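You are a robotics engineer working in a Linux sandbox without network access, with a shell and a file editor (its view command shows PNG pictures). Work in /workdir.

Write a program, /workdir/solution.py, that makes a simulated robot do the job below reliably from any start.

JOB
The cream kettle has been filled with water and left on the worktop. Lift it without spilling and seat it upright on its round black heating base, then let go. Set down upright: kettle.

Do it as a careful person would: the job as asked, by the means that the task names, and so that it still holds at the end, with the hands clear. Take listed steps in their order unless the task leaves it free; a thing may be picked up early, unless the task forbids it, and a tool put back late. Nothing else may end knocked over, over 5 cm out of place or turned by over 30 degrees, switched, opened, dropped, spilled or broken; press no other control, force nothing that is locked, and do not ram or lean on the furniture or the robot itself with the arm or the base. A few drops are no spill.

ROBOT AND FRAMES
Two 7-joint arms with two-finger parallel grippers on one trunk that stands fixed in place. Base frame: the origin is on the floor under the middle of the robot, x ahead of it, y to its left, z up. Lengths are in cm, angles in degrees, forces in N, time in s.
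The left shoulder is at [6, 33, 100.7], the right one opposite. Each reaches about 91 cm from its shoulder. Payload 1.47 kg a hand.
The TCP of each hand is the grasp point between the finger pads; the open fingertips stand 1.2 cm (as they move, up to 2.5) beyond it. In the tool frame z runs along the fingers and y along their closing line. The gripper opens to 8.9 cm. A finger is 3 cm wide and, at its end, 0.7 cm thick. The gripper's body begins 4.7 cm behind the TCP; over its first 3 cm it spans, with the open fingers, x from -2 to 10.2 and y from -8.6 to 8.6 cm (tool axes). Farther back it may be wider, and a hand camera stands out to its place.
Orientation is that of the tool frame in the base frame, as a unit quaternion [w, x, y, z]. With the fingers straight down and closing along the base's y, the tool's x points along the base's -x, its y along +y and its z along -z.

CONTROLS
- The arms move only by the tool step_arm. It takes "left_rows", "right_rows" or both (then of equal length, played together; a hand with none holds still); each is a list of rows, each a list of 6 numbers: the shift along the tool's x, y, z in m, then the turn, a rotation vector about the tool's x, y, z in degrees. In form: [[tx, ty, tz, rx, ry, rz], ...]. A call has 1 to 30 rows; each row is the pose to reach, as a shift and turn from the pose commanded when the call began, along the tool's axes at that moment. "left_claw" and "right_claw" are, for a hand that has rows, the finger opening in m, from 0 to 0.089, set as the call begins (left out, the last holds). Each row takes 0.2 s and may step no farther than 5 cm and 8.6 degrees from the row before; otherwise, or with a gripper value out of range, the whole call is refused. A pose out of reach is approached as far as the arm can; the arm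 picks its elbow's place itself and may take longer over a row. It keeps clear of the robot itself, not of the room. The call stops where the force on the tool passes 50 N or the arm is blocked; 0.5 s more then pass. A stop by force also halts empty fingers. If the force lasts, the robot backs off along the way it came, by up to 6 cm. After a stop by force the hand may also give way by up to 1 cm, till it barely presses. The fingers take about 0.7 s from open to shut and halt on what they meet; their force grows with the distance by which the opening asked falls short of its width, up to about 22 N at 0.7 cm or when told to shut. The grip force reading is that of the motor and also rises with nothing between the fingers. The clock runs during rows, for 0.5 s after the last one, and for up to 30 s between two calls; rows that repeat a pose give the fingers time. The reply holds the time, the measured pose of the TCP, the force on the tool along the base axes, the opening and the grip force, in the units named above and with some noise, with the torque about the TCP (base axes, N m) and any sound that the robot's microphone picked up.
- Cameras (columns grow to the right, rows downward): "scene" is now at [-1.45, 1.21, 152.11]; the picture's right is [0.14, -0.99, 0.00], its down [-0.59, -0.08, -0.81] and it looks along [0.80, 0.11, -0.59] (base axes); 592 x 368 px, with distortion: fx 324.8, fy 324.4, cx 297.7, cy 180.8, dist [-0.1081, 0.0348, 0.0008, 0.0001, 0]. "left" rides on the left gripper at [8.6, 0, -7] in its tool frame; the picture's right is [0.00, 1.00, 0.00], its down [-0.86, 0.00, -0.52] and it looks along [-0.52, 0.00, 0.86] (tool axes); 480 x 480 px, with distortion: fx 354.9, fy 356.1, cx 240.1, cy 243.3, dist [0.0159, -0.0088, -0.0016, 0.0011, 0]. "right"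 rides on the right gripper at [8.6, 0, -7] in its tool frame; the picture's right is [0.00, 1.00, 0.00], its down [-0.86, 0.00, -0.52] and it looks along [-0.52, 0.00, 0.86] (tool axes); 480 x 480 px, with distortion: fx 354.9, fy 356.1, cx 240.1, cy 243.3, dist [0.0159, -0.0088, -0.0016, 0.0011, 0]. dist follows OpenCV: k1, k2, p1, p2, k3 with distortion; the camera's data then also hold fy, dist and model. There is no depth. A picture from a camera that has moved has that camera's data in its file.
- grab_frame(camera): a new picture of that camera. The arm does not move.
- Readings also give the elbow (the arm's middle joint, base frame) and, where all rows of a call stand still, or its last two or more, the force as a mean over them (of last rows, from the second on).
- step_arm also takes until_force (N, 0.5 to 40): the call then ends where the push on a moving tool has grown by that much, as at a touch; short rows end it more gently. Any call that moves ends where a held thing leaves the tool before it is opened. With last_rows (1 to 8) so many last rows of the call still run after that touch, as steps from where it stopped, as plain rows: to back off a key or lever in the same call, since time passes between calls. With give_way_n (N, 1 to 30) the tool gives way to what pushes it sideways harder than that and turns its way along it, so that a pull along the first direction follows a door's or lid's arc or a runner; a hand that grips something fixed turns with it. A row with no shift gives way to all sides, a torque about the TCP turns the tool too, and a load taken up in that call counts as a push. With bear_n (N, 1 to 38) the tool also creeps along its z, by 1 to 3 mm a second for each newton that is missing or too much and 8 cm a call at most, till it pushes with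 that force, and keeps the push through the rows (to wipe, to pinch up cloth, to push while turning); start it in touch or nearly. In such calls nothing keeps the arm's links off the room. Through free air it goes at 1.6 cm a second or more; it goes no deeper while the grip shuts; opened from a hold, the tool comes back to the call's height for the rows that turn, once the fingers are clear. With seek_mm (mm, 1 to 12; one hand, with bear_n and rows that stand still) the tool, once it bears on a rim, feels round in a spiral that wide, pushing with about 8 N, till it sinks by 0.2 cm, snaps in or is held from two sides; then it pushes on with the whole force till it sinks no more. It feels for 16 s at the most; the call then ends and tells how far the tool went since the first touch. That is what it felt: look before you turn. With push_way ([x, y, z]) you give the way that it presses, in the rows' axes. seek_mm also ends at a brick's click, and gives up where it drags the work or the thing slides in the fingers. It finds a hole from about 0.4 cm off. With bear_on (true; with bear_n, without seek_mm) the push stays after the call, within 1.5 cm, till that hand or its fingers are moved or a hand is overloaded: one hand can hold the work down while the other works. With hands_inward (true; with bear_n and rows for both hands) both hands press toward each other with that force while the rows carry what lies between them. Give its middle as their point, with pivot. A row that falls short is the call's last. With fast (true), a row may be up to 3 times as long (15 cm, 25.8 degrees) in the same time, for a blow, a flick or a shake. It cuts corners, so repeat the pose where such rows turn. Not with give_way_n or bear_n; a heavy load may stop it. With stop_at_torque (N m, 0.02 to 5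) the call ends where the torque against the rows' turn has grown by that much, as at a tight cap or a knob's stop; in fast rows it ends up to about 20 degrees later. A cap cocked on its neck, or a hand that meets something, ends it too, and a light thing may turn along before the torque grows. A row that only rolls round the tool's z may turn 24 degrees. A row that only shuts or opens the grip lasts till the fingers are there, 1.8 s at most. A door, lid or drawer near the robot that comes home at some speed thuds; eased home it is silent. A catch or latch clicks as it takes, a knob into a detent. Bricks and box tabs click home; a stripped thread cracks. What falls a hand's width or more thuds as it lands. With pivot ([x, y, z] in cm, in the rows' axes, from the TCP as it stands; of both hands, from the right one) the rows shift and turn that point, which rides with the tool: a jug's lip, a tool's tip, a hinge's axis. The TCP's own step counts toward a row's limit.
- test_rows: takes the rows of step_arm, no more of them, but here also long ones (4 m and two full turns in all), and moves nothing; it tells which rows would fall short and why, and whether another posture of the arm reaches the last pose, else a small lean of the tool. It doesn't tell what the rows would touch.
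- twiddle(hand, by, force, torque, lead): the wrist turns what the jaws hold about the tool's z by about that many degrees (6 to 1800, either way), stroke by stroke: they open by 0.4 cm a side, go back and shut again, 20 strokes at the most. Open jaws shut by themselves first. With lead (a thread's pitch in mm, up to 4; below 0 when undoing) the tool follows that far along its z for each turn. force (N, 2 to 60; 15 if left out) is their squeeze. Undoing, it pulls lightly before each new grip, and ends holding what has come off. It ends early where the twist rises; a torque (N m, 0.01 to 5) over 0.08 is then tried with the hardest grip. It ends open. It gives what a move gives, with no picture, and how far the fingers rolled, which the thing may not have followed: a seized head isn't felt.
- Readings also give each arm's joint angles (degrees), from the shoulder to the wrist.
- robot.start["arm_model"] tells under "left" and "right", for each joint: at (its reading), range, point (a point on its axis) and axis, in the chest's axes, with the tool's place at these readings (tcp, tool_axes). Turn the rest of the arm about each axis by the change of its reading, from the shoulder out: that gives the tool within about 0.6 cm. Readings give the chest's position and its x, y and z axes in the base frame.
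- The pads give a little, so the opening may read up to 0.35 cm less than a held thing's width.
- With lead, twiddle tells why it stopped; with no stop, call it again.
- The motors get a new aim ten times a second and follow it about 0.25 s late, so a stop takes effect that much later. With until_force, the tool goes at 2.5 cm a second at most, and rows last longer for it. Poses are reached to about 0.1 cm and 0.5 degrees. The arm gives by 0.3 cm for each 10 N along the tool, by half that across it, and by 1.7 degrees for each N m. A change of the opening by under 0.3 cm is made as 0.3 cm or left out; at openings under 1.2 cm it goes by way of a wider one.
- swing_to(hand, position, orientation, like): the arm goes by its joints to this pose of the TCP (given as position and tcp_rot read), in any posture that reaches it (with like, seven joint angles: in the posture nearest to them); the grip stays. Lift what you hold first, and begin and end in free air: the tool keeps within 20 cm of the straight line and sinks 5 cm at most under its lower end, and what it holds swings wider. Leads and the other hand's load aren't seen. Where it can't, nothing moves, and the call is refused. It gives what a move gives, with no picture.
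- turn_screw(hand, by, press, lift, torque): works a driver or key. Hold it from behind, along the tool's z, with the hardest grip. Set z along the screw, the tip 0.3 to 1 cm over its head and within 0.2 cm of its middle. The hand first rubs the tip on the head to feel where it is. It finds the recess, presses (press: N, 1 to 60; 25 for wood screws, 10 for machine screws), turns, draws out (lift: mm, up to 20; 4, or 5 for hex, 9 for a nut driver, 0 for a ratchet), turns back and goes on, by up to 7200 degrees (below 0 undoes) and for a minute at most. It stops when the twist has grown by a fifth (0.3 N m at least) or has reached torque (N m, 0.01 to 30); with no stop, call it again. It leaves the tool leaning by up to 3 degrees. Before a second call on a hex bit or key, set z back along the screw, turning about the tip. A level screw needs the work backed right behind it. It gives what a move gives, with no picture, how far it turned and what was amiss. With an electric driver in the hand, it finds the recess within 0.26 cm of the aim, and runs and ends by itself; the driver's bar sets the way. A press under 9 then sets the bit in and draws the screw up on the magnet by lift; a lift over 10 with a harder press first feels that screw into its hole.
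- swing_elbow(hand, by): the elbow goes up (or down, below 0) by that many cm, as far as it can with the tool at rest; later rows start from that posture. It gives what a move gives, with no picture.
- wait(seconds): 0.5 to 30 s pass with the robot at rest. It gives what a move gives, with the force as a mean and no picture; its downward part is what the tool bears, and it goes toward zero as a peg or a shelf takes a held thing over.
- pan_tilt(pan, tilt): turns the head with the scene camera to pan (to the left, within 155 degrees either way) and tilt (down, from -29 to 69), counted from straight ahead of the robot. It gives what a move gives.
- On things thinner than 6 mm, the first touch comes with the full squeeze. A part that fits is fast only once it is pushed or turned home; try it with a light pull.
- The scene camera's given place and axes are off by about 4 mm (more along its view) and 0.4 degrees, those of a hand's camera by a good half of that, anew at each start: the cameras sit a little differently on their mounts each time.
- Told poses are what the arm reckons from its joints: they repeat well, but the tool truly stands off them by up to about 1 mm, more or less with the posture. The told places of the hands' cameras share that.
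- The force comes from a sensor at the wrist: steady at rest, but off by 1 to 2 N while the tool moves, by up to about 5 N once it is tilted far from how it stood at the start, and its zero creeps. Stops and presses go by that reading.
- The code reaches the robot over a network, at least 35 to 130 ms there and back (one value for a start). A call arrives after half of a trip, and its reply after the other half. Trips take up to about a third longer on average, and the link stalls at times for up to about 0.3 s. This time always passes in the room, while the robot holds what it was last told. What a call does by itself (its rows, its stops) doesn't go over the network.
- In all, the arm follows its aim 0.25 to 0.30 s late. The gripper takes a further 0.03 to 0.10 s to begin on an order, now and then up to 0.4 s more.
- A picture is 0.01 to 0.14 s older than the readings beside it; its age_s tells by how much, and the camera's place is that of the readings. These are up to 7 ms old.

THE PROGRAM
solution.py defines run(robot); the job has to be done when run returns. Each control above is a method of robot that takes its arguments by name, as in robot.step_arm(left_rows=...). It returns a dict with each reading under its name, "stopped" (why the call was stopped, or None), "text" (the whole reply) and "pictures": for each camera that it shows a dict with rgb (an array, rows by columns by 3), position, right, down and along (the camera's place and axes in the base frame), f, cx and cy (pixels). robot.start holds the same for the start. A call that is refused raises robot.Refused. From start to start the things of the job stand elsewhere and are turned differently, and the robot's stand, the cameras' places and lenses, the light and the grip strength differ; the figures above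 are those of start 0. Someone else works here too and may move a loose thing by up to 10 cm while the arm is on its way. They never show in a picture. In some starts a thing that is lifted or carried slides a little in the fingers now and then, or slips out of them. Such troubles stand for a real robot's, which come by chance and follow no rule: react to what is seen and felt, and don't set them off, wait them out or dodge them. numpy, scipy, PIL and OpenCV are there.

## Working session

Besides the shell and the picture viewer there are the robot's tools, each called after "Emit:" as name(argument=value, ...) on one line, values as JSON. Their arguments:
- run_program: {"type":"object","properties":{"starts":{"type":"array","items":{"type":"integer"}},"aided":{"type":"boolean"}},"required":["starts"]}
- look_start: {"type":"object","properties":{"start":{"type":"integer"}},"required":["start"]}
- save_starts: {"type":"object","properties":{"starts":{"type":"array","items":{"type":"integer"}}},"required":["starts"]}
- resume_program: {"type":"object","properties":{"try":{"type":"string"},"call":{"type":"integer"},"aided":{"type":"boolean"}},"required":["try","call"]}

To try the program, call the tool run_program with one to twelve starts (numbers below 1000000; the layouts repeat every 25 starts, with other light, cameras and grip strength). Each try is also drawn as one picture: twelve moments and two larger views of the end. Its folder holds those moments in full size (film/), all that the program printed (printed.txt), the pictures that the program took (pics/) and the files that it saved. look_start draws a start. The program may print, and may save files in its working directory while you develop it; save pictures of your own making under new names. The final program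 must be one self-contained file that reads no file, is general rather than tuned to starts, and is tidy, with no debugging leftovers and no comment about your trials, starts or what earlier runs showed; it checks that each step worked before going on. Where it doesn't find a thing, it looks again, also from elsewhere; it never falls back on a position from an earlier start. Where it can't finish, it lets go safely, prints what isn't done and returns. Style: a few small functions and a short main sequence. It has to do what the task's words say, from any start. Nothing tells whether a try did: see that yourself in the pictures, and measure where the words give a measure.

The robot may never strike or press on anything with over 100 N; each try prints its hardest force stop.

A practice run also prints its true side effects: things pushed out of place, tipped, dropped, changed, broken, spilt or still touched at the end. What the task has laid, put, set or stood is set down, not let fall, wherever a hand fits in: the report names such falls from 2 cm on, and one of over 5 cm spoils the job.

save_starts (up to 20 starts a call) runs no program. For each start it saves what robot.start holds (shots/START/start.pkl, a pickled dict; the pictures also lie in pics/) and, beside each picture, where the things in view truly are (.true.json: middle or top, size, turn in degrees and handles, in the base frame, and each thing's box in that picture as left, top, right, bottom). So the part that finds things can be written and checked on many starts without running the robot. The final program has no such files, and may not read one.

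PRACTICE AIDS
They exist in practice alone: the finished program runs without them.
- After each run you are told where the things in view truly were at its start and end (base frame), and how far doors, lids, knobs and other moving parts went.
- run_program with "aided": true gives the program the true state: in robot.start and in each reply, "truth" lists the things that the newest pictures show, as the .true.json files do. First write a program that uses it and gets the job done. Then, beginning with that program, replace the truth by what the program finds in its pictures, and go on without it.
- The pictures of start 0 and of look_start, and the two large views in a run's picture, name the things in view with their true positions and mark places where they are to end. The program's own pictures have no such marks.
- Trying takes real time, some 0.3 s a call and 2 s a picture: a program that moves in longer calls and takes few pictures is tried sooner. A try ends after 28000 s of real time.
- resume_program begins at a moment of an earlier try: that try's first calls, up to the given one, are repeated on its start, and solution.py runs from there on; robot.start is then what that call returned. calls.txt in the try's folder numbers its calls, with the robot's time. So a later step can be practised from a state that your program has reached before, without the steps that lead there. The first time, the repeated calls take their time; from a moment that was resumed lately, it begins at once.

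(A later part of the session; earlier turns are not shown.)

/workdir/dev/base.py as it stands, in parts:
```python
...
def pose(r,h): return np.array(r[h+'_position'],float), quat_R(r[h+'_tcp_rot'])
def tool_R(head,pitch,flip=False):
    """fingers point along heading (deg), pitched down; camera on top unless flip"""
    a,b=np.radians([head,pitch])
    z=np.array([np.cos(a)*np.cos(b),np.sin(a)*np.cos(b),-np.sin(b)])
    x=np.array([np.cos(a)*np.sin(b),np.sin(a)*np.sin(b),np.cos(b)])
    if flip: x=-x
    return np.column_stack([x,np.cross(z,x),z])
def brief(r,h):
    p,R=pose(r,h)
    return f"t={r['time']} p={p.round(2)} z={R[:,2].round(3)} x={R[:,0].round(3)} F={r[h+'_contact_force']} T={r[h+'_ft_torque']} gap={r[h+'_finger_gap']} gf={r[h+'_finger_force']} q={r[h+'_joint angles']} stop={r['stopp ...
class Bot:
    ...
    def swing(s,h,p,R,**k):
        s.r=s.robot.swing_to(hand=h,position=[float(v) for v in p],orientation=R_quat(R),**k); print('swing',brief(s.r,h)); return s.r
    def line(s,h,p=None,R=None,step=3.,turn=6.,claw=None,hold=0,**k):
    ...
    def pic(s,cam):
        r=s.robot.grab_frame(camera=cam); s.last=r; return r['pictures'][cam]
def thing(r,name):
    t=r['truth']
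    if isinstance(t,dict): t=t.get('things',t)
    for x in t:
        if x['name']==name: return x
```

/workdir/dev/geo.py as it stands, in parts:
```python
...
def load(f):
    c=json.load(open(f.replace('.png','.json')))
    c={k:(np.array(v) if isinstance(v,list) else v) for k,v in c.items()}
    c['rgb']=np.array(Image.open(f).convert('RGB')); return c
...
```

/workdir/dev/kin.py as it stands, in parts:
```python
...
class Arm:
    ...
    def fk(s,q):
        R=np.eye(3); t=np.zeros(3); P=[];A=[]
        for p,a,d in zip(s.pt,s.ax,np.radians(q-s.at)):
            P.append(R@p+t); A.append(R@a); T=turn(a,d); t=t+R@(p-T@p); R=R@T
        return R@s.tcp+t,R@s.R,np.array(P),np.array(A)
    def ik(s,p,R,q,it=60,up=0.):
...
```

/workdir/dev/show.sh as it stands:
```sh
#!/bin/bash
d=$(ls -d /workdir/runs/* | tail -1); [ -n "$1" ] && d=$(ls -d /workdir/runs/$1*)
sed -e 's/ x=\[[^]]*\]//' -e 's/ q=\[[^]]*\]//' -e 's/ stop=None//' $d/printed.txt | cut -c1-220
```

Emit:
run_program(starts=[6], aided=true)

```text
start 6: the program ran to its end; ended at 32 s after 39 calls; force stops 1, the hardest at 50 N; side effects: kettle lid is still touched; picture: runs/007_start6/film.png
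truly, at the start (base frame, cm): kettle middle [61.8, 8.9, 100.8], turned 18.0 degrees; kettle base middle [89.8, -17.2, 92.1], turned -102.0 degrees; kettle lid middle [59.1, 8.2, 110.9], turned to -0.0 degrees (shut 0.0, open 82.0); kettle switch middle [67.0, 0.5, 93.2], turned to -0.0 degrees (shut 0.0, open 14.0)
truly, at the end (base frame, cm): kettle middle [59.8, 6.0, 100.8], turned -45.0 degrees; kettle base middle [89.8, -17.2, 92.1], turned -102.0 degrees; kettle lid middle [57.9, 8.0, 110.9], turned to -0.0 degrees (shut 0.0, open 82.0); kettle switch middle [54.7, -2.6, 93.2], turned to 0.0 degrees (shut 0.0, open 14.0); folded tea towel middle [88.0, 28.0, 91.8], turned -84.0 degrees; kettle base cord middle [103.5, -4.2, 96.5]
truly, parts that move: kettle lid turns from 0 (shut) to 82 (open) degrees: -0 at the start, -0 to -0 on the way, -0 at the end; kettle switch turns from 0 (shut) to 14 (open) degrees: -0 at the start, -0 to -0 on the way, 0 at the end
7] T=[-0.07, -0.22, 0.14] gap=2.38 gf=27.5 q=[16.6, 53.5, 45.2, 22.3, -37.6, 100.6, -176.4] stop=None
   kettle (array([59.3,  7.6, 91. ]), -29.0, 0, [91.0, 110.6])
line t=21.3 p=[ 66.61   3.05 108.9 ] z=[ 0.124 -0.075 -0.989] x=[-0.837  0.528 -0.145] F=[7.0, -1.9, 19.4] T=[-0.1, -0.26, 0.1] gap=2.38 gf=28.2 q=[14.1, 55.2, 60.4, 23.8, -50.6, 102.8, -176.2] stop=None
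   kettle (array([59.1,  7.6, 91. ]), -32.0, 0, [91.0, 110.6])
line t=22.3 p=[ 66.53   3.03 108.88] z=[ 0.121 -0.075 -0.99 ] x=[-0.833  0.535 -0.143] F=[6.7, 0.4, 19.2] T=[-0.1, -0.09, 0.13] gap=2.38 gf=28.0 q=[13.4, 54.9, 60.9, 25.0, -50.6, 102.6, -176.3] stop=None
   kettle (array([59.2,  7.6, 91. ]), -33.0, 0, [91.0, 110.6])
line t=23.6 p=[ 65.87   2.59 108.71] z=[ 0.109 -0.072 -0.991] x=[-0.797  0.589 -0.13 ] F=[6.6, -0.3, 21.1] T=[-0.05, -0.15, 0.05] gap=2.38 gf=27.5 q=[10.6, 60.9, 93.1, 26.9, -79.6, 109.6, -175.8] stop=None
   kettle (array([58.8,  7.7, 91. ]), -37.0, 0, [91.0, 110.6])
line t=24.8 p=[ 65.29   2.29 108.53] z=[ 0.104 -0.075 -0.992] x=[-0.767  0.629 -0.129] F=[4.6, 0.1, 18.4] T=[0.04, -0.08, 0.19] gap=2.3 gf=28.3 q=[7.3, 64.6, 107.0, 33.4, -90.3, 112.9, -175.1] stop=None
   kettle (array([58.5,  7.7, 91. ]), -39.0, 0, [91.0, 110.6])
line t=25.9 p=[ 64.82   2.13 108.48] z=[ 0.104 -0.076 -0.992] x=[-0.74   0.66  -0.128] F=[5.7, -1.3, 17.2] T=[-0.09, -0.04, 0.12] gap=2.3 gf=27.8 q=[4.9, 65.2, 107.9, 37.7, -89.1, 112.9, -175.2] stop=None
   kettle (array([58.3,  7.8, 91. ]), -42.0, 0, [91.0, 110.6])
line t=27.1 p=[ 64.37   2.04 108.39] z=[ 0.098 -0.073 -0.993] x=[-0.72   0.683 -0.121] F=[7.0, -2.3, 18.6] T=[0.17, 0.05, 0.06] gap=2.3 gf=27.8 q=[3.8, 65.4, 108.2, 39.7, -88.3, 113.2, -175.7] stop=None
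   kettle (array([58. ,  7.9, 91. ]), -43.0, 0, [91.0, 110.6])
line t=28.3 p=[ 64.05   2.03 108.36] z=[ 0.092 -0.074 -0.993] x=[-0.708  0.696 -0.118] F=[6.2, -1.8, 18.8] T=[0.1, 0.1, -0.1] gap=2.3 gf=27.6 q=[3.0, 65.6, 108.5, 41.0, -87.8, 113.4, -176.1] stop=None
   kettle (array([57.8,  8. , 91. ]), -45.0, 0, [91.0, 110.6])
line t=31.1 p=[ 64.04   2.03 108.35] z=[ 0.091 -0.072 -0.993] x=[-0.707  0.698 -0.116] F=[0.1, -0.3, 0.2] T=[0.05, 0.02, 0.01] gap=4.99 gf=0.0 q=[3.1, 65.4, 108.0, 40.8, -87.4, 113.3, -176.2] stop=None
line t=31.9 p=[ 64.04   2.02 108.35] z=[ 0.091 -0.072 -0.993] x=[-0.707  0.698 -0.116] F=[-0.1, -0.3, 0.2] T=[0.04, -0.02, 0.0] gap=4.99 gf=0.1 q=[3.1, 65.4, 108.0, 40.8, -87.4, 113.3, -176.2] stop=None
   kettle (array([57.8,  8. , 91. ]), -45.0, 0, [91.0, 110.6])
```

```bash
cd /workdir; dev/show.sh | head -34
```

```text
swing t=2.1 p=[ 34.99 -39.91 125.  ] z=[ 0.002  0.    -1.   ] F=[0.7, -0.2, -0.2] T=[0.04, 0.1, 0.0] gap=8.89 gf=0.1
swing t=4.2 p=[ 66.62  10.53 119.66] z=[ 0.324  0.105 -0.94 ] F=[0.1, -0.1, -0.2] T=[0.04, 0.01, 0.0] gap=8.89 gf=0.1
line t=5.5 p=[ 66.33  10.34 114.66] z=[ 0.324  0.107 -0.94 ] F=[-0.3, 0.1, -0.3] T=[0.0, -0.04, -0.02] gap=4.99 gf=0.0
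line t=8.4 p=[ 67.63  10.81 110.81] z=[ 0.321  0.105 -0.941] F=[0.9, -0.3, 0.8] T=[0.04, 0.16, 0.02] gap=4.99 gf=0.1 stop=stopped in row 5 (left hand): the force on the tool changed by as much as was asked; the commanded
line t=10.5 p=[ 67.6   10.83 110.86] z=[ 0.326  0.103 -0.94 ] F=[1.5, 0.0, 2.1] T=[-0.02, -0.07, -0.13] gap=2.42 gf=27.6
   kettle (array([59.1,  8.1, 91. ]), 17.0, 0, [91.0, 110.6])
dict_keys(['stopped', 'text', 'every row is in reach', 'truth', 'pictures']) every row is in reach
dict_keys(['stopped', 'text', 'every row is in reach', 'truth', 'pictures']) every row is in reach
line t=12.4 p=[ 68.75   9.9  110.84] z=[ 0.325  0.048 -0.945] F=[-1.0, 7.3, 21.8] T=[0.14, -0.07, -0.14] gap=2.42 gf=27.5
   kettle (array([59.8,  8.6, 91. ]), 8.0, 1, [90.8, 110.9])
line t=14.3 p=[ 68.61   7.7  109.75] z=[ 0.248 -0.016 -0.969] F=[-0.3, -0.6, 2.7] T=[0.1, 0.29, 0.08] gap=2.38 gf=28.4 stop=stopped in row 4 (left hand): the force on the tool passed its limit at 50 N (the readings are f
   kettle (array([59.7,  7.9, 91. ]), -2.0, 0, [91.0, 110.6])
line t=15.9 p=[ 68.77   6.26 109.75] z=[ 0.232 -0.049 -0.971] F=[1.8, 3.0, 8.9] T=[-0.13, -0.19, 0.08] gap=2.38 gf=27.5
   kettle (array([60.1,  8. , 91. ]), -12.0, 0, [91.0, 110.6])
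line t=17.4 p=[ 68.18   4.64 109.76] z=[ 0.177 -0.071 -0.982] F=[2.9, 4.0, 16.7] T=[-0.01, -0.43, 0.0] gap=2.38 gf=27.6
   kettle (array([59.9,  7.8, 91. ]), -22.0, 0, [91.0, 110.6])
line t=18.8 p=[ 67.51   3.71 109.57] z=[ 0.151 -0.079 -0.985] F=[4.5, 1.3, 21.7] T=[-0.1, -0.37, 0.06] gap=2.38 gf=27.6
   kettle (array([59.5,  7.7, 91. ]), -27.0, 0, [91.0, 110.6])
line t=20.0 p=[ 67.02   3.34 109.21] z=[ 0.133 -0.081 -0.988] F=[5.0, -0.8, 20.7] T=[-0.07, -0.22, 0.14] gap=2.38 gf=27.5
   kettle (array([59.3,  7.6, 91. ]), -29.0, 0, [91.0, 110.6])
line t=21.3 p=[ 66.61   3.05 108.9 ] z=[ 0.124 -0.075 -0.989] F=[7.0, -1.9, 19.4] T=[-0.1, -0.26, 0.1] gap=2.38 gf=28.2
   kettle (array([59.1,  7.6, 91. ]), -32.0, 0, [91.0, 110.6])
line t=22.3 p=[ 66.53   3.03 108.88] z=[ 0.121 -0.075 -0.99 ] F=[6.7, 0.4, 19.2] T=[-0.1, -0.09, 0.13] gap=2.38 gf=28.0
   kettle (array([59.2,  7.6, 91. ]), -33.0, 0, [91.0, 110.6])
line t=23.6 p=[ 65.87   2.59 108.71] z=[ 0.109 -0.072 -0.991] F=[6.6, -0.3, 21.1] T=[-0.05, -0.15, 0.05] gap=2.38 gf=27.5
   kettle (array([58.8,  7.7, 91. ]), -37.0, 0, [91.0, 110.6])
line t=24.8 p=[ 65.29   2.29 108.53] z=[ 0.104 -0.075 -0.992] F=[4.6, 0.1, 18.4] T=[0.04, -0.08, 0.19] gap=2.3 gf=28.3
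   kettle (array([58.5,  7.7, 91. ]), -39.0, 0, [91.0, 110.6])
line t=25.9 p=[ 64.82   2.13 108.48] z=[ 0.104 -0.076 -0.992] F=[5.7, -1.3, 17.2] T=[-0.09, -0.04, 0.12] gap=2.3 gf=27.8
   kettle (array([58.3,  7.8, 91. ]), -42.0, 0, [91.0, 110.6])
line t=27.1 p=[ 64.37   2.04 108.39] z=[ 0.098 -0.073 -0.993] F=[7.0, -2.3, 18.6] T=[0.17, 0.05, 0.06] gap=2.3 gf=27.8
   kettle (array([58. ,  7.9, 91. ]), -43.0, 0, [91.0, 110.6])
line t=28.3 p=[ 64.05   2.03 108.36] z=[ 0.092 -0.074 -0.993] F=[6.2, -1.8, 18.8] T=[0.1, 0.1, -0.1] gap=2.3 gf=27.6
   kettle (array([57.8,  8. , 91. ]), -45.0, 0, [91.0, 110.6])
```

```bash
cd /workdir; cat > /tmp/a.py <<'EOF'
import sys,pickle,re; sys.path.insert(0,'dev')
from kin import *; from base import *
np.set_printoptions(precision=1,suppress=True,linewidth=200)
def track(a,q,p1,R1,n=30):
    p0,R0,_,_=a.fk(q); w=Rot.from_matrix(R0.T@R1).as_rotvec()
    for i in range(1,n+1):
        q,e=a.ik(p0+(p1-p0)*i/n,R0@Rot.from_rotvec(w*i/n).as_matrix(),q)
    return q
for run,st in (('002_start0',0),('003_start10',10),('004_start10',10)):
    s=pickle.load(open(f'shots/{st}/start.pkl','rb')); A={h:Arm(s,h) for h in ('left','right')}
    prev={}
    for l in open(f'runs/{run}/printed.txt'):
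        m=re.search(r'^(\w+) .* p=\[(.*?)\].* q=(\[.*?\])',l)
        if not m: continue
        q=np.array(eval(m[3])); p=np.array(m[2].split(),float)
        h=min(A,key=lambda h:np.linalg.norm(A[h].fk(q)[0]-p)); a=A[h]
        if m[1]=='line' and h in prev and np.abs(q-prev[h]).max()>8:
            p1,R1,_,_=a.fk(q); qq=track(a,prev[h],p1,R1)
            print(h,prev[h],'->',q,'pred',qq,'fk err %.2f'%np.linalg.norm(p1-p))
        prev[h]=q
EOF
python3 /tmp/a.py
```

```text
left [-23.2 -56.  -30.4 148.6  51.1  62.8 -89.1] -> [  15.2  -38.2  -72.9  159.6   83.4   63.3 -148.6] pred [  15.2  -38.2  -72.9  159.6   83.4   63.3 -148.6] fk err 0.04
left [  15.2  -38.2  -72.9  159.6   83.4   63.3 -148.6] -> [-13.5 -38.5 -16.8 126.1  43.2  60.  -68.7] pred [-13.8 -38.4 -16.6 126.1  43.4  60.1 -68.8] fk err 0.08
right [  34.   -41.6    0.1  150.8  106.7   26.8 -113.3] -> [  31.2   10.3   10.7  113.2  134.5   29.6 -144.2] pred [  33.1   10.2    8.7  113.3  134.5   29.8 -143.9] fk err 0.10
right [  31.2   10.3   10.7  113.2  134.5   29.6 -144.2] -> [123.2  56.1 -92.7 115.1 133.1  -5.5 -74.2] pred [ -57.9  -52.3   82.5  109.6  173.    -7.8 -119.8] fk err 0.07
right [123.2  56.1 -92.7 115.1 133.1  -5.5 -74.2] -> [ 66.3  65.3 -75.8  74.8 128.3  23.1 -70. ] pred [ 66.7  66.6 -77.5  75.1 128.8  24.1 -68.7] fk err 0.06
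right [ 66.3  65.3 -75.8  74.8 128.3  23.1 -70. ] -> [  62.5  107.8 -112.7   75.9  165.4   31.5  -49.5] pred [ 65.7  79.4 -83.1  72.5 165.2  23.7 -89.4] fk err 0.07
right [ 73.3  20.  -13.6  92.6 -69.9  48.9  97.7] -> [ 74.   24.1 -14.6  96.9 -77.6  46.4 109.5] pred [ 74.4  24.1 -15.1  96.9 -77.4  46.2 109.5] fk err 0.04
right [ 78.3  16.5 -11.5 102.3 -74.6  53.8 107.7] -> [ 75.3  13.3 -10.   97.  -64.7  53.6  94.1] pred [ 75.8  13.3 -10.6  97.  -64.6  53.5  94.1] fk err 0.11
right [ 75.3  13.3 -10.   97.  -64.7  53.6  94.1] -> [ 69.9  21.6 -11.7  91.4 -64.4  46.5  92.8] pred [ 70.3  21.6 -12.2  91.4 -64.2  46.4  92.7] fk err 0.06
right [ 68.9  19.3  -9.9  85.1 -58.5  51.2  83.2] -> [ 69.5  21.1 -11.2  92.  -65.9  46.1  94. ] pred [ 69.8  21.1 -11.6  92.  -65.7  46.   93.9] fk err 0.03
right [ 73.7  13.1  -8.4  97.2 -65.1  53.3  93.8] -> [ 68.5  17.   -6.6  84.5 -47.   56.8  76.2] pred [ 68.6  17.   -6.7  84.5 -47.   56.8  76.2] fk err 0.06
right [ 63.4  24.2  -6.4  71.4 -42.4  57.5  66.9] -> [ 66.4  24.2 -10.9  81.5 -45.6  49.5  74.8] pred [ 64.1  24.1  -7.9  81.4 -47.1  50.2  75.4] fk err 0.04
right [  47.1  -12.4  -11.1  127.5 -121.8   44.   127.9] -> [ 133.8  -73.9  -65.7  135.1 -151.6   93.8  175.5] pred [ 135.2  -77.1  -65.5  135.4 -153.9   95.3  173. ] fk err 0.05
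right [ 133.6  -73.8  -65.7  135.  -151.5   93.6  175.4] -> [ 120.8  -48.2  -65.4  132.6 -137.1   77.8  103.1] pred [ 120.9  -48.4  -65.4  132.6 -137.2   77.9  103. ] fk err 0.04
```

```bash
cd /workdir; cat > dev/plan.py <<'EOF'
UP = np.array([0., 0., 1.])
WORKTOP = 91.0
WORKTOP_EDGE = 46.0

def heading(deg):
    return np.array([np.cos(np.radians(deg)), np.sin(np.radians(deg)), 0.])

class Arm:
    def __init__(self, start, hand):
        model, chest = start['arm_model'][hand], np.array(start['chest position'])
        self.zero, self.limits = np.array(model['at']), np.array(model['range'])
        self.points, self.tcp = np.array(model['point']) + chest, np.array(model['tcp']) + chest
        self.axes = np.array(model['axis']) / np.linalg.norm(model['axis'], axis=1)[:, None]
        self.tool = Rot.from_matrix(np.transpose(model['tool_axes'])).as_matrix()

    def forward(self, q):
        R, shift, points, axes = np.tile(np.eye(3), (len(q), 1, 1)), np.zeros((len(q), 3)), [], []
        for point, axis, angle in zip(self.points, self.axes, np.radians(q - self.zero).T):
            points.append(R @ point + shift)
            axes.append(R @ axis)
            R = R @ Rot.from_rotvec(angle[:, None] * axis).as_matrix()
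            shift = points[-1] - R @ point
        return R @ self.tcp + shift, R @ self.tool, np.stack(points, 1), np.stack(axes, 1)

    def solve(self, q, p, R, rounds):
        for _ in range(rounds):
            tcp, tool, points, axes = self.forward(q)
            miss = np.hstack([p - tcp, 25 * Rot.from_matrix(R @ tool.transpose(0, 2, 1)).as_rotvec()])
            J = np.concatenate([np.cross(axes, tcp[:, None] - points), 25 * axes], 2)
            step = (J @ np.linalg.solve(J.transpose(0, 2, 1) @ J + .5 * np.eye(6), miss[..., None]))[..., 0]
            step /= np.maximum(1, np.abs(step).max(1) / .4)[:, None]
            q = np.clip(q + np.degrees(step), *self.limits.T)
        return q, np.linalg.norm(miss, axis=1)

    def balls(self, q):
        tcp, tool, P, A = self.forward(q)
        fore = A[:, 4] * np.sign(np.sum(A[:, 4] * (P[:, 4] - P[:, 3]), 1))[:, None]
        arm = [P[:, 3] + 4.5 * A[:, 3], P[:, 3] - 4.5 * A[:, 3], P[:, 4] + 4 * A[:, 5], P[:, 4] - 4 * A[:, 5],
               *[P[:, 4] - d * fore for d in (10, 18, 26, 34)], tcp - 24 * tool[..., 2], tcp - 17 * tool[..., 2]]
        hand = [tcp + tool @ v for v in ([0, 0, -9], [6, 0, -9], [0, 3, -2], [0, -3, -2])]
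        return np.stack(arm + hand, 1)

def clearance(balls, kettle):
    x, y, z = np.moveaxis(balls, -1, 0)
    room = np.hypot(np.maximum(WORKTOP_EDGE - x, 0), np.maximum(z - WORKTOP, 0))
    jug = np.hypot(np.maximum(np.hypot(x - kettle[0], y - kettle[1]) - 13.6, 0), np.maximum(z - kettle[2] - 23, 0))
    return np.minimum(room, jug) - 5.5

def between(a, b, step=3., turn=6.):
    (p0, R0), (p1, R1) = a, b
    w = Rot.from_matrix(R0.T @ R1).as_rotvec()
    n = int(max(1, np.ceil(np.linalg.norm(p1 - p0) / step), np.ceil(np.degrees(np.linalg.norm(w)) / turn)))
    return [(p0 + (p1 - p0) * i / n, R0 @ Rot.from_rotvec(w * i / n).as_matrix()) for i in range(1, n + 1)]

def track(arm, q, poses, kettle):
    """margins of postures q along poses"""
    m = dict(lim=np.full(len(q), 99.), clear=np.full(len(q), 99.), miss=np.zeros(len(q)), jump=np.zeros(len(q)))
    for a, b in zip(poses, poses[1:]):
        for p, R in between(a, b):
            q1, miss = arm.solve(q, p, R, 4)
            m['jump'] = np.maximum(m['jump'], np.abs(q1 - q).max(1)); q = q1
            m['miss'] = np.maximum(m['miss'], miss)
            m['lim'] = np.minimum(m['lim'], np.minimum(q - arm.limits[:, 0], arm.limits[:, 1] - q).min(1))
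            m['clear'] = np.minimum(m['clear'], clearance(arm.balls(q)[:, :10], kettle).min(1))
    return q, m

def postures(arm, p, R, n=150):
    q = np.random.default_rng(0).uniform([-90, -60, -90, 30, -170, -60, -170], [90, 70, 90, 150, 170, 130, 170], (n, 7))
    q, miss = arm.solve(q, p, R, 40)
    return q[miss < .05]

def score(m):
    return np.min([m['lim'] / 20, m['clear'] / 4, (25 - m['jump']) / 12, (0.25 - m['miss']) / .15], 0)
EOF
cat > /tmp/a.py <<'EOF'
import sys,pickle,time
exec(open('dev/base.py').read()); exec(open('dev/plan.py').read())
np.set_printoptions(precision=1,suppress=True,linewidth=200)
s=pickle.load(open('shots/0/start.pkl','rb')); A={h:Arm(s,h) for h in ('left','right')}
B=A['right'].balls(np.array([[62.5,107.8,-112.7,75.9,165.4,31.5,-49.5]])); print(B[0], clearance(B,[0,0,0]))
c=np.array([59.1,8.2,91])
for h in A:
  for tau in (10,20):
    for end in (-100,150):
        t=time.time()
        def P(y,up=0): return (c+10*heading(y)+(18.3+up)*UP, tool_R(y,90-tau))
        poses=[P(18,8)]+[P(y) for y in np.linspace(18,end,12)]+[P(end,8)]
        q=postures(A[h],*poses[0])
        if not len(q): print(h,tau,'none'); continue
        q1,m=track(A[h],q,poses,c); sc=score(m); i=sc.argmax()
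        print(h,tau,end,len(q),sc[i].round(2),{k:float(v[i].round(1)) for k,v in m.items()},q[i],q1[i],round(time.time()-t,2))
EOF
python3 /tmp/a.py
```

```text
[[ 24.4 -11.9  89.7]
 [ 22.5  -8.   97.6]
 [ 57.2  -4.1 103.3]
 [ 58.4  -9.2  97.3]
 [ 48.2  -5.6  97.5]
 [ 40.6  -4.7  95.3]
 [ 33.   -3.9  93. ]
 [ 25.3  -3.   90.7]
 [ 60.5 -11.8 105.3]
 [ 67.2  -9.6 104.8]
 [ 74.8  -7.1 104.2]
 [ 75.1  -7.  110.2]
 [ 82.3  -7.9 103.7]
 [ 80.5  -2.1 103.7]] [[16.1 18.9  6.8  0.8  1.   1.4  7.7 15.2  8.8  8.3  7.7 13.7  7.2  7.2]]
left 10 none
left 10 none
left 20 -100 80 0.7 {'lim': 38.7, 'clear': 5.8, 'miss': 0.0, 'jump': 16.6} [ 29.1  38.8 -13.8  33.3  -3.4  92.6  36.8] [ 20.2  36.4  14.7  35.7  10.1 101.1 -65.8] 0.17
left 20 150 80 -2.35 {'lim': 1.3, 'clear': 5.8, 'miss': 0.6, 'jump': 33.9} [ 20.5  39.   10.2  32.6 -20.6  94.1  41.5] [ 25.6  46.3  -4.1  10.2   0.5 143.  172.5] 0.11
right 10 none
right 10 none
right 20 none
right 20 none
```

```bash
cd /workdir; cat > dev/e5.py <<'EOF'
def kstate(b,cam='scene'):
    b.pic(cam); k=thing(b.last,'kettle'); print('   kettle',k and (axis(k)[0].round(1),k['yaw'],k['tilt'],k['foot_top_z'])); return k
def axis(k):
    yaw=np.radians(k['yaw']); u=np.array([np.cos(yaw),np.sin(yaw),0])
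    c=np.array(k['centre'])-2.8*u; c[2]=91; return c,u
def run(robot):
    b=Bot(robot); H='left'; Z=np.array([0,0,1.]); arm=Arm(robot.start,H)
    k=thing(robot.start,'kettle'); c,u=axis(k); y0=k['yaw']
    def P(y,up=0): return (c+10*heading(y)+(18.3+up)*UP, tool_R(y,70))
    poses=[P(y0,8)]+[P(y) for y in np.linspace(y0,-100,12)]+[P(-100,8)]
    q=postures(arm,*poses[0]); q1,m=track(arm,q,poses,c); i=score(m).argmax(); print(q[i])
    b.swing('right',[35,-40,125],tool_R(0,90,True))
    b.swing(H,*poses[0],like=[float(v) for v in q[i]]); b.pic(H)
    b.line(H,*P(y0,4),claw=0.05); b.pic(H)
    b.line(H,*P(y0),step=1.5,until_force=6)
    if b.r['stopped']: return
    b.line(H,claw=0.0,hold=4); b.pic(H); kstate(b)
    for y in np.arange(y0-10,-100,-12):
        b.line(H,*P(y),step=1,turn=3); kstate(b)
        if b.r['stopped']: break
    b.line(H,claw=0.05,hold=3)
    b.line(H,pose(b.r,H)[0]+8*Z); kstate(b)
EOF
cat dev/base.py dev/plan.py dev/e5.py > solution.py
```

```text
(no output)
```

Emit:
run_program(starts=[6], aided=true)

```text
start 6: the program ran to its end; ended at 31 s after 30 calls; force stops 0; side effects: none; picture: runs/008_start6/film.png
truly, at the start (base frame, cm): kettle middle [61.8, 8.9, 100.8], turned 18.0 degrees; kettle base middle [89.8, -17.2, 92.1], turned -102.0 degrees; kettle lid middle [59.1, 8.2, 110.9], turned to -0.0 degrees (shut 0.0, open 82.0); kettle switch middle [67.0, 0.5, 93.2], turned to -0.0 degrees (shut 0.0, open 14.0)
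truly, at the end (base frame, cm): kettle middle [59.1, 5.1, 100.8], turned -88.0 degrees; kettle base middle [89.8, -17.2, 92.1], turned -102.0 degrees; kettle lid middle [59.1, 7.9, 110.9], turned to -0.0 degrees (shut 0.0, open 82.0); kettle switch middle [49.6, 2.4, 93.2], turned to 0.0 degrees (shut 0.0, open 14.0)
truly, parts that move: kettle lid turns from 0 (shut) to 82 (open) degrees: -0 at the start, -0 to -0 on the way, -0 at the end; kettle switch turns from 0 (shut) to 14 (open) degrees: -0 at the start, -0 to -0 on the way, 0 at the end
 x=[ 0.937 -0.071  0.341] F=[-0.3, 1.5, 2.3] T=[-0.01, -0.08, -0.09] gap=2.42 gf=28.1 q=[29.7, 28.2, -8.0, 64.9, -3.0, 68.3, 19.6] stop=None
   kettle (array([59. ,  7.8, 91. ]), -4.0, 0, [91.0, 110.6])
line t=17.0 p=[ 68.72   5.34 109.33] z=[ 0.329 -0.092 -0.94 ] x=[ 0.904 -0.257  0.342] F=[-0.5, 2.1, 3.1] T=[0.13, -0.1, 0.02] gap=2.42 gf=27.9 q=[27.9, 28.2, -4.7, 64.9, -0.8, 67.1, 8.4] stop=None
   kettle (array([59. ,  7.9, 91. ]), -15.0, 0, [91.0, 110.6])
line t=18.8 p=[ 67.99   3.29 109.34] z=[ 0.301 -0.16  -0.94 ] x=[ 0.83  -0.441  0.341] F=[-0.9, 1.2, 3.4] T=[0.28, -0.32, 0.18] gap=2.42 gf=27.8 q=[26.1, 28.5, -1.2, 64.4, 1.6, 67.2, -3.2] stop=None
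   kettle (array([59.1,  7.9, 91. ]), -28.0, 0, [91.0, 110.6])
line t=20.6 p=[ 66.84   1.62 109.3 ] z=[ 0.265 -0.222 -0.938] x=[ 0.72  -0.602  0.346] F=[0.3, 0.8, 3.1] T=[0.25, -0.19, 0.15] gap=2.42 gf=28.1 q=[24.3, 27.9, 2.3, 65.3, 4.0, 67.2, -14.7] stop=None
   kettle (array([59.1,  7.9, 91. ]), -40.0, 0, [91.0, 110.6])
line t=22.3 p=[ 65.26   0.16 109.32] z=[ 0.21  -0.269 -0.94 ] x=[ 0.577 -0.742  0.342] F=[0.8, 1.1, 2.9] T=[0.03, -0.19, 0.15] gap=2.42 gf=27.9 q=[22.5, 27.7, 5.6, 65.3, 6.1, 69.0, -26.3] stop=None
   kettle (array([59. ,  7.9, 91. ]), -52.0, 0, [91.0, 110.6])
line t=23.9 p=[ 63.55  -0.96 109.31] z=[ 0.151 -0.309 -0.939] x=[ 0.415 -0.842  0.344] F=[1.8, 1.0, 3.3] T=[0.01, -0.33, 0.09] gap=2.42 gf=27.5 q=[20.8, 27.3, 8.7, 65.8, 8.1, 71.0, -37.4] stop=None
   kettle (array([59.1,  7.9, 91. ]), -64.0, 0, [91.0, 110.6])
line t=25.6 p=[ 61.56  -1.68 109.32] z=[ 0.08  -0.335 -0.939] x=[ 0.225 -0.911  0.345] F=[1.9, -0.6, 2.5] T=[0.08, -0.17, 0.04] gap=2.42 gf=27.9 q=[18.9, 26.7, 11.7, 66.3, 9.9, 73.9, -49.0] stop=None
   kettle (array([59. ,  7.9, 91. ]), -76.0, 0, [91.0, 110.6])
line t=27.2 p=[ 59.46  -1.98 109.27] z=[ 0.015 -0.344 -0.939] x=[ 0.029 -0.938  0.344] F=[1.6, -0.4, 4.2] T=[-0.01, -0.15, 0.0] gap=2.42 gf=28.0 q=[17.2, 25.9, 14.3, 67.2, 11.0, 77.0, -60.1] stop=None
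   kettle (array([59. ,  7.9, 91. ]), -88.0, 0, [91.0, 110.6])
line t=29.6 p=[ 59.46  -1.98 109.28] z=[ 0.015 -0.344 -0.939] x=[ 0.027 -0.939  0.344] F=[-0.5, -0.2, 0.1] T=[0.02, -0.1, 0.04] gap=4.95 gf=0.0 q=[17.3, 25.9, 14.3, 67.2, 11.0, 77.0, -60.1] stop=None
line t=31.1 p=[ 59.5   -2.   117.13] z=[ 0.007 -0.338 -0.941] x=[ 0.032 -0.94   0.339] F=[-0.8, -0.3, -0.1] T=[0.01, -0.13, 0.06] gap=4.95 gf=0.0 q=[21.1, 38.6, 14.4, 32.9, 7.7, 98.3, -54.7] stop=None
   kettle (array([59. ,  7.9, 91. ]), -88.0, 0, [91.0, 110.6])
```

```bash
cd /workdir; dev/show.sh | head -20
```

```text
[ 29.03819394  39.51692002 -13.81537422  32.12598895  -3.29464656
  93.14193215  36.88198904]
swing t=2.2 p=[ 34.98 -39.92 125.03] z=[ 0.002  0.002 -1.   ] F=[0.6, -0.1, -0.3] T=[0.01, 0.09, 0.0] gap=8.89 gf=0.1
swing t=6.5 p=[ 68.63  11.14 117.42] z=[ 0.328  0.106 -0.939] F=[-0.4, 0.2, -0.1] T=[0.0, 0.0, -0.02] gap=8.89 gf=0.1
line t=7.6 p=[ 68.55  11.07 113.2 ] z=[ 0.324  0.105 -0.94 ] F=[-0.2, 0.2, 0.5] T=[-0.01, 0.0, -0.02] gap=4.99 gf=0.1
line t=10.0 p=[ 68.72  11.15 109.31] z=[ 0.324  0.105 -0.94 ] F=[0.5, 0.4, 0.3] T=[-0.06, 0.09, -0.02] gap=4.99 gf=0.0
line t=12.0 p=[ 68.72  11.17 109.32] z=[ 0.326  0.106 -0.939] F=[0.2, 1.2, 0.0] T=[-0.07, 0.06, -0.08] gap=2.42 gf=27.6
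   kettle (array([59.1,  8.1, 91. ]), 17.0, 0, [91.0, 110.6])
line t=13.7 p=[ 69.09   9.51 109.34] z=[ 0.338  0.049 -0.94 ] F=[0.0, 1.0, 2.1] T=[0.23, 0.02, 0.09] gap=2.42 gf=27.7
   kettle (array([59.1,  8. , 91. ]), 8.0, 0, [91.0, 110.6])
line t=15.5 p=[ 69.07   7.25 109.31] z=[ 0.34  -0.023 -0.94 ] F=[-0.3, 1.5, 2.3] T=[-0.01, -0.08, -0.09] gap=2.42 gf=28.1
   kettle (array([59. ,  7.8, 91. ]), -4.0, 0, [91.0, 110.6])
line t=17.0 p=[ 68.72   5.34 109.33] z=[ 0.329 -0.092 -0.94 ] F=[-0.5, 2.1, 3.1] T=[0.13, -0.1, 0.02] gap=2.42 gf=27.9
   kettle (array([59. ,  7.9, 91. ]), -15.0, 0, [91.0, 110.6])
line t=18.8 p=[ 67.99   3.29 109.34] z=[ 0.301 -0.16  -0.94 ] F=[-0.9, 1.2, 3.4] T=[0.28, -0.32, 0.18] gap=2.42 gf=27.8
   kettle (array([59.1,  7.9, 91. ]), -28.0, 0, [91.0, 110.6])
line t=20.6 p=[ 66.84   1.62 109.3 ] z=[ 0.265 -0.222 -0.938] F=[0.3, 0.8, 3.1] T=[0.25, -0.19, 0.15] gap=2.42 gf=28.1
   kettle (array([59.1,  7.9, 91. ]), -40.0, 0, [91.0, 110.6])
line t=22.3 p=[ 65.26   0.16 109.32] z=[ 0.21  -0.269 -0.94 ] F=[0.8, 1.1, 2.9] T=[0.03, -0.19, 0.15] gap=2.42 gf=27.9
   kettle (array([59. ,  7.9, 91. ]), -52.0, 0, [91.0, 110.6])
```

```bash
cd /workdir; cat >> dev/plan.py <<'EOF'

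def hook_pose(c, head, back=0., up=0.):
    return np.array(c[:3]) - (9.1 + back) * heading(head) + (14.6 + up) * UP, tool_R(head, -6)

def carry_route(c, head, base, end):
    lift = np.array([c[0], c[1], WORKTOP + 4]); over = np.array([base[0], base[1], WORKTOP + 4])
    return [hook_pose(c, head, 10, 18), hook_pose(c, head, 8.5), hook_pose(c, head)] + \
        [hook_pose(lift + f * (over - lift), head + f * (end - head)) for f in np.linspace(0, 1, 5)] + [hook_pose(over, end, 0, -2.3)]
EOF
cat > /tmp/a.py <<'EOF'
import sys,pickle,time
exec(open('dev/base.py').read()); exec(open('dev/plan.py').read())
np.set_printoptions(precision=0,suppress=True,linewidth=200)
s=pickle.load(open('shots/0/start.pkl','rb')); A={h:Arm(s,h) for h in ('left','right')}
for h,base in (('left',(98.8,.8)),('right',(98.2,-.4))):
  sh=A[h].points[0]; az=np.degrees(np.arctan2(base[1]-sh[1],base[0]-sh[0]))
  for c in ([60,38,91],[60,22,91],[60,8,91],[65,-11,91]):
    out=[]
    for head in range(-100,101,20):
        best=(-9,0,None)
        for dh in (-24,-12,0,12,24):
            route=carry_route(c,head,base,az+dh); q=postures(A[h],*route[0],60)
            if not len(q): break
            q1,m=track(A[h],q,route,[0,200,0]); sc=score(m); i=sc.argmax()
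            if sc[i]>best[0]: best=(sc[i],dh,min(m,key=lambda k:{'lim':m['lim'][i]/20,'clear':m['clear'][i]/4,'jump':(25-m['jump'][i])/12,'miss':(.25-m['miss'][i])/.15}[k]))
        out.append(f"{head}:{max(-9,best[0]):.1f}/{best[1]}{(best[2] or ' ')[0]}")
    print(h,c,' '.join(out),flush=True)
EOF
time python3 /tmp/a.py
```

```text
left [60, 38, 91] -100:-9.0/0  -80:0.6/-12j -60:0.6/-12j -40:0.6/-12j -20:0.5/-12j 0:0.0/-12l 20:0.4/12l 40:0.6/12j 60:0.3/12j 80:0.4/12j 100:-9.0/0 
left [60, 22, 91] -100:-9.0/0  -80:0.5/-12j -60:0.4/-12j -40:0.4/-12j -20:0.2/-12j 0:0.3/12l 20:0.4/12j 40:0.5/12j 60:0.5/12j 80:-9.0/0  100:-9.0/0 
left [60, 8, 91] -100:0.3/-12j -80:0.6/-12j -60:0.5/-12j -40:0.5/-12j -20:0.4/12l 0:0.6/12j 20:0.6/12j 40:0.6/12j 60:-9.0/0  80:-9.0/0  100:-9.0/0 
left [65, -11, 91] -100:0.7/-12j -80:0.6/-12j -60:0.6/-12j -40:0.5/12l -20:0.6/12j 0:0.9/12j 20:0.9/12j 40:-9.0/0  60:-9.0/0  80:-9.0/0  100:-9.0/0 
right [60, 38, 91] -100:-9.0/0  -80:-9.0/0  -60:-9.0/0  -40:-9.0/0  -20:-9.0/0  0:-9.0/0  20:1.4/-12j 40:1.0/-12l 60:0.9/-12c 80:1.2/12j 100:1.1/12j
right [60, 22, 91] -100:-9.0/0  -80:-9.0/0  -60:-9.0/0  -40:-9.0/0  -20:-9.0/0  0:1.0/-12j 20:1.0/-12j 40:0.9/-12l 60:0.9/12l 80:1.0/12j 100:0.8/12j
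right [60, 8, 91] -100:-9.0/0  -80:-9.0/0  -60:-9.0/0  -40:-9.0/0  -20:0.9/-12j 0:0.9/-12j 20:0.9/-12j 40:0.4/12c 60:0.6/12j 80:0.6/12j 100:0.7/12j
right [65, -11, 91] -100:-9.0/0  -80:-9.0/0  -60:-9.0/0  -40:0.6/-12j -20:0.5/-12j 0:0.5/-12j 20:0.3/-12l 40:0.5/12l 60:0.5/12j 80:0.6/12j 100:-9.0/0 
real	0m28.106s
user	0m27.994s
sys	0m0.117s
```

```bash
cd /workdir; sed -i "s|(25 - m\['jump'\]) / 12|(40 - m['jump']) / 20|" dev/plan.py; cat > dev/e6.py <<'EOF'
def kstate(b,cam='scene'):
    b.pic(cam); k=thing(b.last,'kettle'); l=thing(b.last,'kettle lid'); B=thing(b.last,'kettle base')
    print('   kettle',k and (k['centre'],k['yaw'],k['tilt'],k['foot_top_z']),'lid',l and l['centre'],'base',B and (B['centre'],B['tilt'])); return k
def axis(k):
    yaw=np.radians(k['yaw']); u=np.array([np.cos(yaw),np.sin(yaw),0])
    c=np.array(k['centre'])-2.8*u; c[2]=91; return c,u
def go(b,H,poses,**k):
    p0,R0=pose(b.r,H); pts=[]
    for a,c in zip([(p0,R0)]+poses,poses): pts+=between(a,c,k.get('step',2.),k.get('turn',4.))
    k.pop('step',None); k.pop('turn',None)
    while pts:
        p0,R0=pose(b.r,H)
        rows=[[*map(float,R0.T@(p-p0)/100),*map(float,Rot.from_matrix(R0.T@R).as_rotvec(degrees=True))] for p,R in pts[:30]]; pts=pts[30:]
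        b.r=b.robot.step_arm(**{H+'_rows':rows},**k); print('go',brief(b.r,H))
        if b.r['stopped']: return False
    return True
def run(robot):
    b=Bot(robot); A={h:Arm(robot.start,h) for h in ('left','right')}
    k=thing(robot.start,'kettle'); c,u=axis(k); head=(k['yaw']+360)%360-180; base=np.array(thing(robot.start,'kettle base')['centre'])
    H=min(A,key=lambda h:np.linalg.norm(A[h].points[0]-base)); O='left' if H=='right' else 'right'; side=1 if O=='left' else -1
    sh=A[H].points[0]; az=np.degrees(np.arctan2(base[1]-sh[1],base[0]-sh[0])); best=(-9,)
    for dh in (-12,12,-24,24):
        route=carry_route(c,head,base,az+dh); q=postures(A[H],*route[0]); q1,m=track(A[H],q,route,[0,200,0]); sc=score(m); i=sc.argmax()
        if sc[i]>best[0]: best=(sc[i],route,q[i],q1[i],az+dh)
    sc,route,q,q1,end=best; print(H,sc,q.round(),q1.round())
    for h in A: b.line(h,np.minimum(pose(b.r,h)[0],[32,99,999])*[1,1,0]+[0,0,130])
    b.swing(O,[40,10+48*side,128],tool_R(-52*side,8))
    b.swing(H,*route[0],like=[float(v) for v in q]); b.pic(H)
    go(b,H,route[1:2]); b.pic(H)
    go(b,H,route[2:3],step=1,**{H+'_claw':.06})
    b.line(H,claw=0.,hold=4)
    go(b,H,route[3:4],step=.7); kstate(b)
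    go(b,H,route[4:-1]); kstate(b)
    back=np.degrees(np.arctan2(A[O].points[0][1]-base[1],A[O].points[0][0]-base[0]))-25*side
    b.line(O,base*[1,1,0]+38*heading(back)+118*UP,tool_R(back+180,5)); kstate(b,O)
    for off in (0,.4,.8,1.3):
        print('== offset',off)
        over=np.array([base[0],base[1],WORKTOP+4])+off*heading(end+90*side)
        go(b,H,[hook_pose(over,end)]); kstate(b,O)
        go(b,H,[hook_pose(over,end,0,-3.5)],step=.2,until_force=11); kstate(b,O)
        b.r=robot.wait(seconds=.5); print(brief(b.r,H))
        b.line(H,claw=0.06,hold=3); kstate(b,O)
        base=np.array(thing(b.last,'kettle base')['centre'])
        b.line(H,claw=0.,hold=4)
        go(b,H,[hook_pose(over,end)],step=.7)
    go(b,H,[hook_pose([*base[:2],95],end)])
    go(b,H,[hook_pose([*base[:2],95],end,0,-3.5)],step=.2,until_force=11)
    b.line(H,claw=0.06,hold=3)
    go(b,H,[hook_pose([*base[:2],93],end,10,0)]); kstate(b,O); kstate(b,H)
EOF
cat dev/base.py dev/plan.py dev/e6.py > solution.py
```

```text
(no output)
```

Emit:
run_program(starts=[12], aided=true)

```text
start 12: the program ran to its end; ended at 83 s after 57 calls; force stops 0; side effects: none; picture: runs/009_start12/film.png
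truly, at the start (base frame, cm): kettle middle [59.1, 23.6, 100.8], turned -116.0 degrees; kettle base middle [98.2, -0.4, 92.1], turned -133.0 degrees; kettle lid middle [60.4, 26.1, 110.9], turned to -0.0 degrees (shut 0.0, open 82.0); kettle switch middle [49.4, 25.7, 93.2], turned to -0.0 degrees (shut 0.0, open 14.0)
truly, at the end (base frame, cm): kettle middle [96.5, -3.7, 102.4], turned -139.0 degrees; kettle base middle [98.6, -1.3, 92.1], turned -134.0 degrees; kettle lid middle [98.6, -1.9, 112.5], turned to -0.0 degrees (shut 0.0, open 82.0); kettle switch middle [88.3, 2.0, 94.8], turned to 0.0 degrees (shut 0.0, open 14.0); folded tea towel middle [88.0, 28.0, 91.8], turned -84.0 degrees; kettle base cord middle [107.8, 3.9, 94.0]; kettle base plug middle [107.8, 10.0, 107.0], turned -90.0 degrees; washing-up liquid middle [99.0, 43.0, 102.2], turned -75.0 degrees
truly, parts that move: kettle lid turns from 0 (shut) to 82 (open) degrees: -0 at the start, -0 to -0 on the way, -0 at the end; kettle switch turns from 0 (shut) to 14 (open) degrees: -0 at the start, -0 to -0 on the way, 0 at the end
.2, 67.7, -34.2, 38.4, 140.7, 42.9, -110.3] stop=stopped in row 1 (right hand): the arm was blocked; the commanded pose is now the measured one
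   kettle ([95.2, -1.9, 102.8], -137.0, 2, [92.5, 113.0]) lid [97.6, 0.2, 112.8] base ([98.2, -0.4, 92.1], 0)
go t=68.5 p=[ 90.73  -5.76 106.87] z=[0.723 0.679 0.124] x=[-0.089 -0.087  0.992] F=[1.2, -3.2, 0.2] T=[0.05, 0.16, -0.08] gap=1.24 gf=25.2 q=[24.4, 66.9, -32.3, 41.3, 144.5, 44.2, -116.2] stop=None
   kettle ([95.3, -2.0, 102.4], -139.0, 0, [92.6, 112.2]) lid [97.4, -0.2, 112.5] base ([98.0, -0.3, 92.1], 0)
t=69.7 p=[ 90.72  -5.75 106.87] z=[0.725 0.677 0.124] x=[-0.089 -0.087  0.992] F=[1.0, -3.0, 0.2] T=[0.05, 0.16, -0.11] gap=1.24 gf=24.6 q=[24.4, 66.9, -32.3, 41.3, 144.5, 44.2, -116.2] stop=None
line t=72.4 p=[ 90.68  -5.8  106.89] z=[0.723 0.68  0.127] x=[-0.094 -0.086  0.992] F=[-0.2, 0.0, 0.3] T=[-0.05, 0.07, -0.01] gap=6.05 gf=0.0 q=[24.4, 66.7, -32.0, 41.7, 144.6, 44.7, -116.8] stop=None
   kettle ([95.3, -2.0, 102.4], -139.0, 0, [92.6, 112.2]) lid [97.4, -0.1, 112.5] base ([98.0, -0.3, 92.1], 0)
line t=74.6 p=[ 90.68  -5.75 106.89] z=[0.723 0.679 0.125] x=[-0.092 -0.085  0.992] F=[0.3, -0.1, 0.2] T=[-0.08, 0.03, 0.1] gap=1.24 gf=25.3 q=[24.4, 66.8, -32.1, 41.5, 144.4, 44.5, -116.5] stop=None
go t=76.0 p=[ 90.78  -5.71 108.01] z=[0.719 0.693 0.059] x=[-0.038 -0.044  0.998] F=[-0.6, -0.7, -10.8] T=[-0.41, 0.47, 0.01] gap=1.19 gf=25.0 q=[24.4, 66.9, -34.3, 38.5, 137.6, 42.2, -107.9] stop=None
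go t=77.0 p=[ 91.54  -6.36 107.65] z=[0.727 0.681 0.088] x=[-0.06  -0.065  0.996] F=[0.6, 0.1, -10.9] T=[-0.36, 0.34, -0.01] gap=1.24 gf=24.6 q=[22.0, 70.7, -34.0, 32.4, 139.6, 40.7, -108.2] stop=None
go t=79.2 p=[ 91.38  -6.72 107.26] z=[0.72  0.685 0.112] x=[-0.082 -0.075  0.994] F=[-1.0, -0.8, -10.6] T=[-0.37, 0.38, -0.09] gap=1.24 gf=24.8 q=[22.0, 69.2, -32.2, 36.1, 141.4, 43.3, -112.6] stop=None
line t=81.1 p=[ 91.18  -6.66 108.89] z=[0.714 0.685 0.144] x=[-0.11  -0.093  0.99 ] F=[0.1, -0.1, -0.1] T=[-0.01, 0.01, 0.03] gap=6.05 gf=0.0 q=[21.8, 68.3, -31.5, 36.1, 142.4, 43.8, -113.9] stop=None
go t=82.8 p=[ 84.11 -13.42 107.63] z=[0.721 0.684 0.109] x=[-0.08  -0.073  0.994] F=[-0.2, -0.5, 0.0] T=[-0.01, 0.02, 0.02] gap=6.05 gf=0.1 q=[28.0, 43.5, -32.2, 80.8, 140.2, 60.1, -126.6] stop=None
   kettle ([96.5, -3.7, 102.4], -139.0, 0, [92.6, 112.2]) lid [98.6, -1.9, 112.5] base ([98.6, -1.3, 92.1], 0)
   kettle ([96.5, -3.7, 102.4], -139.0, 0, [92.6, 112.2]) lid [98.6, -1.9, 112.5] base ([98.6, -1.3, 92.1], 0)
```

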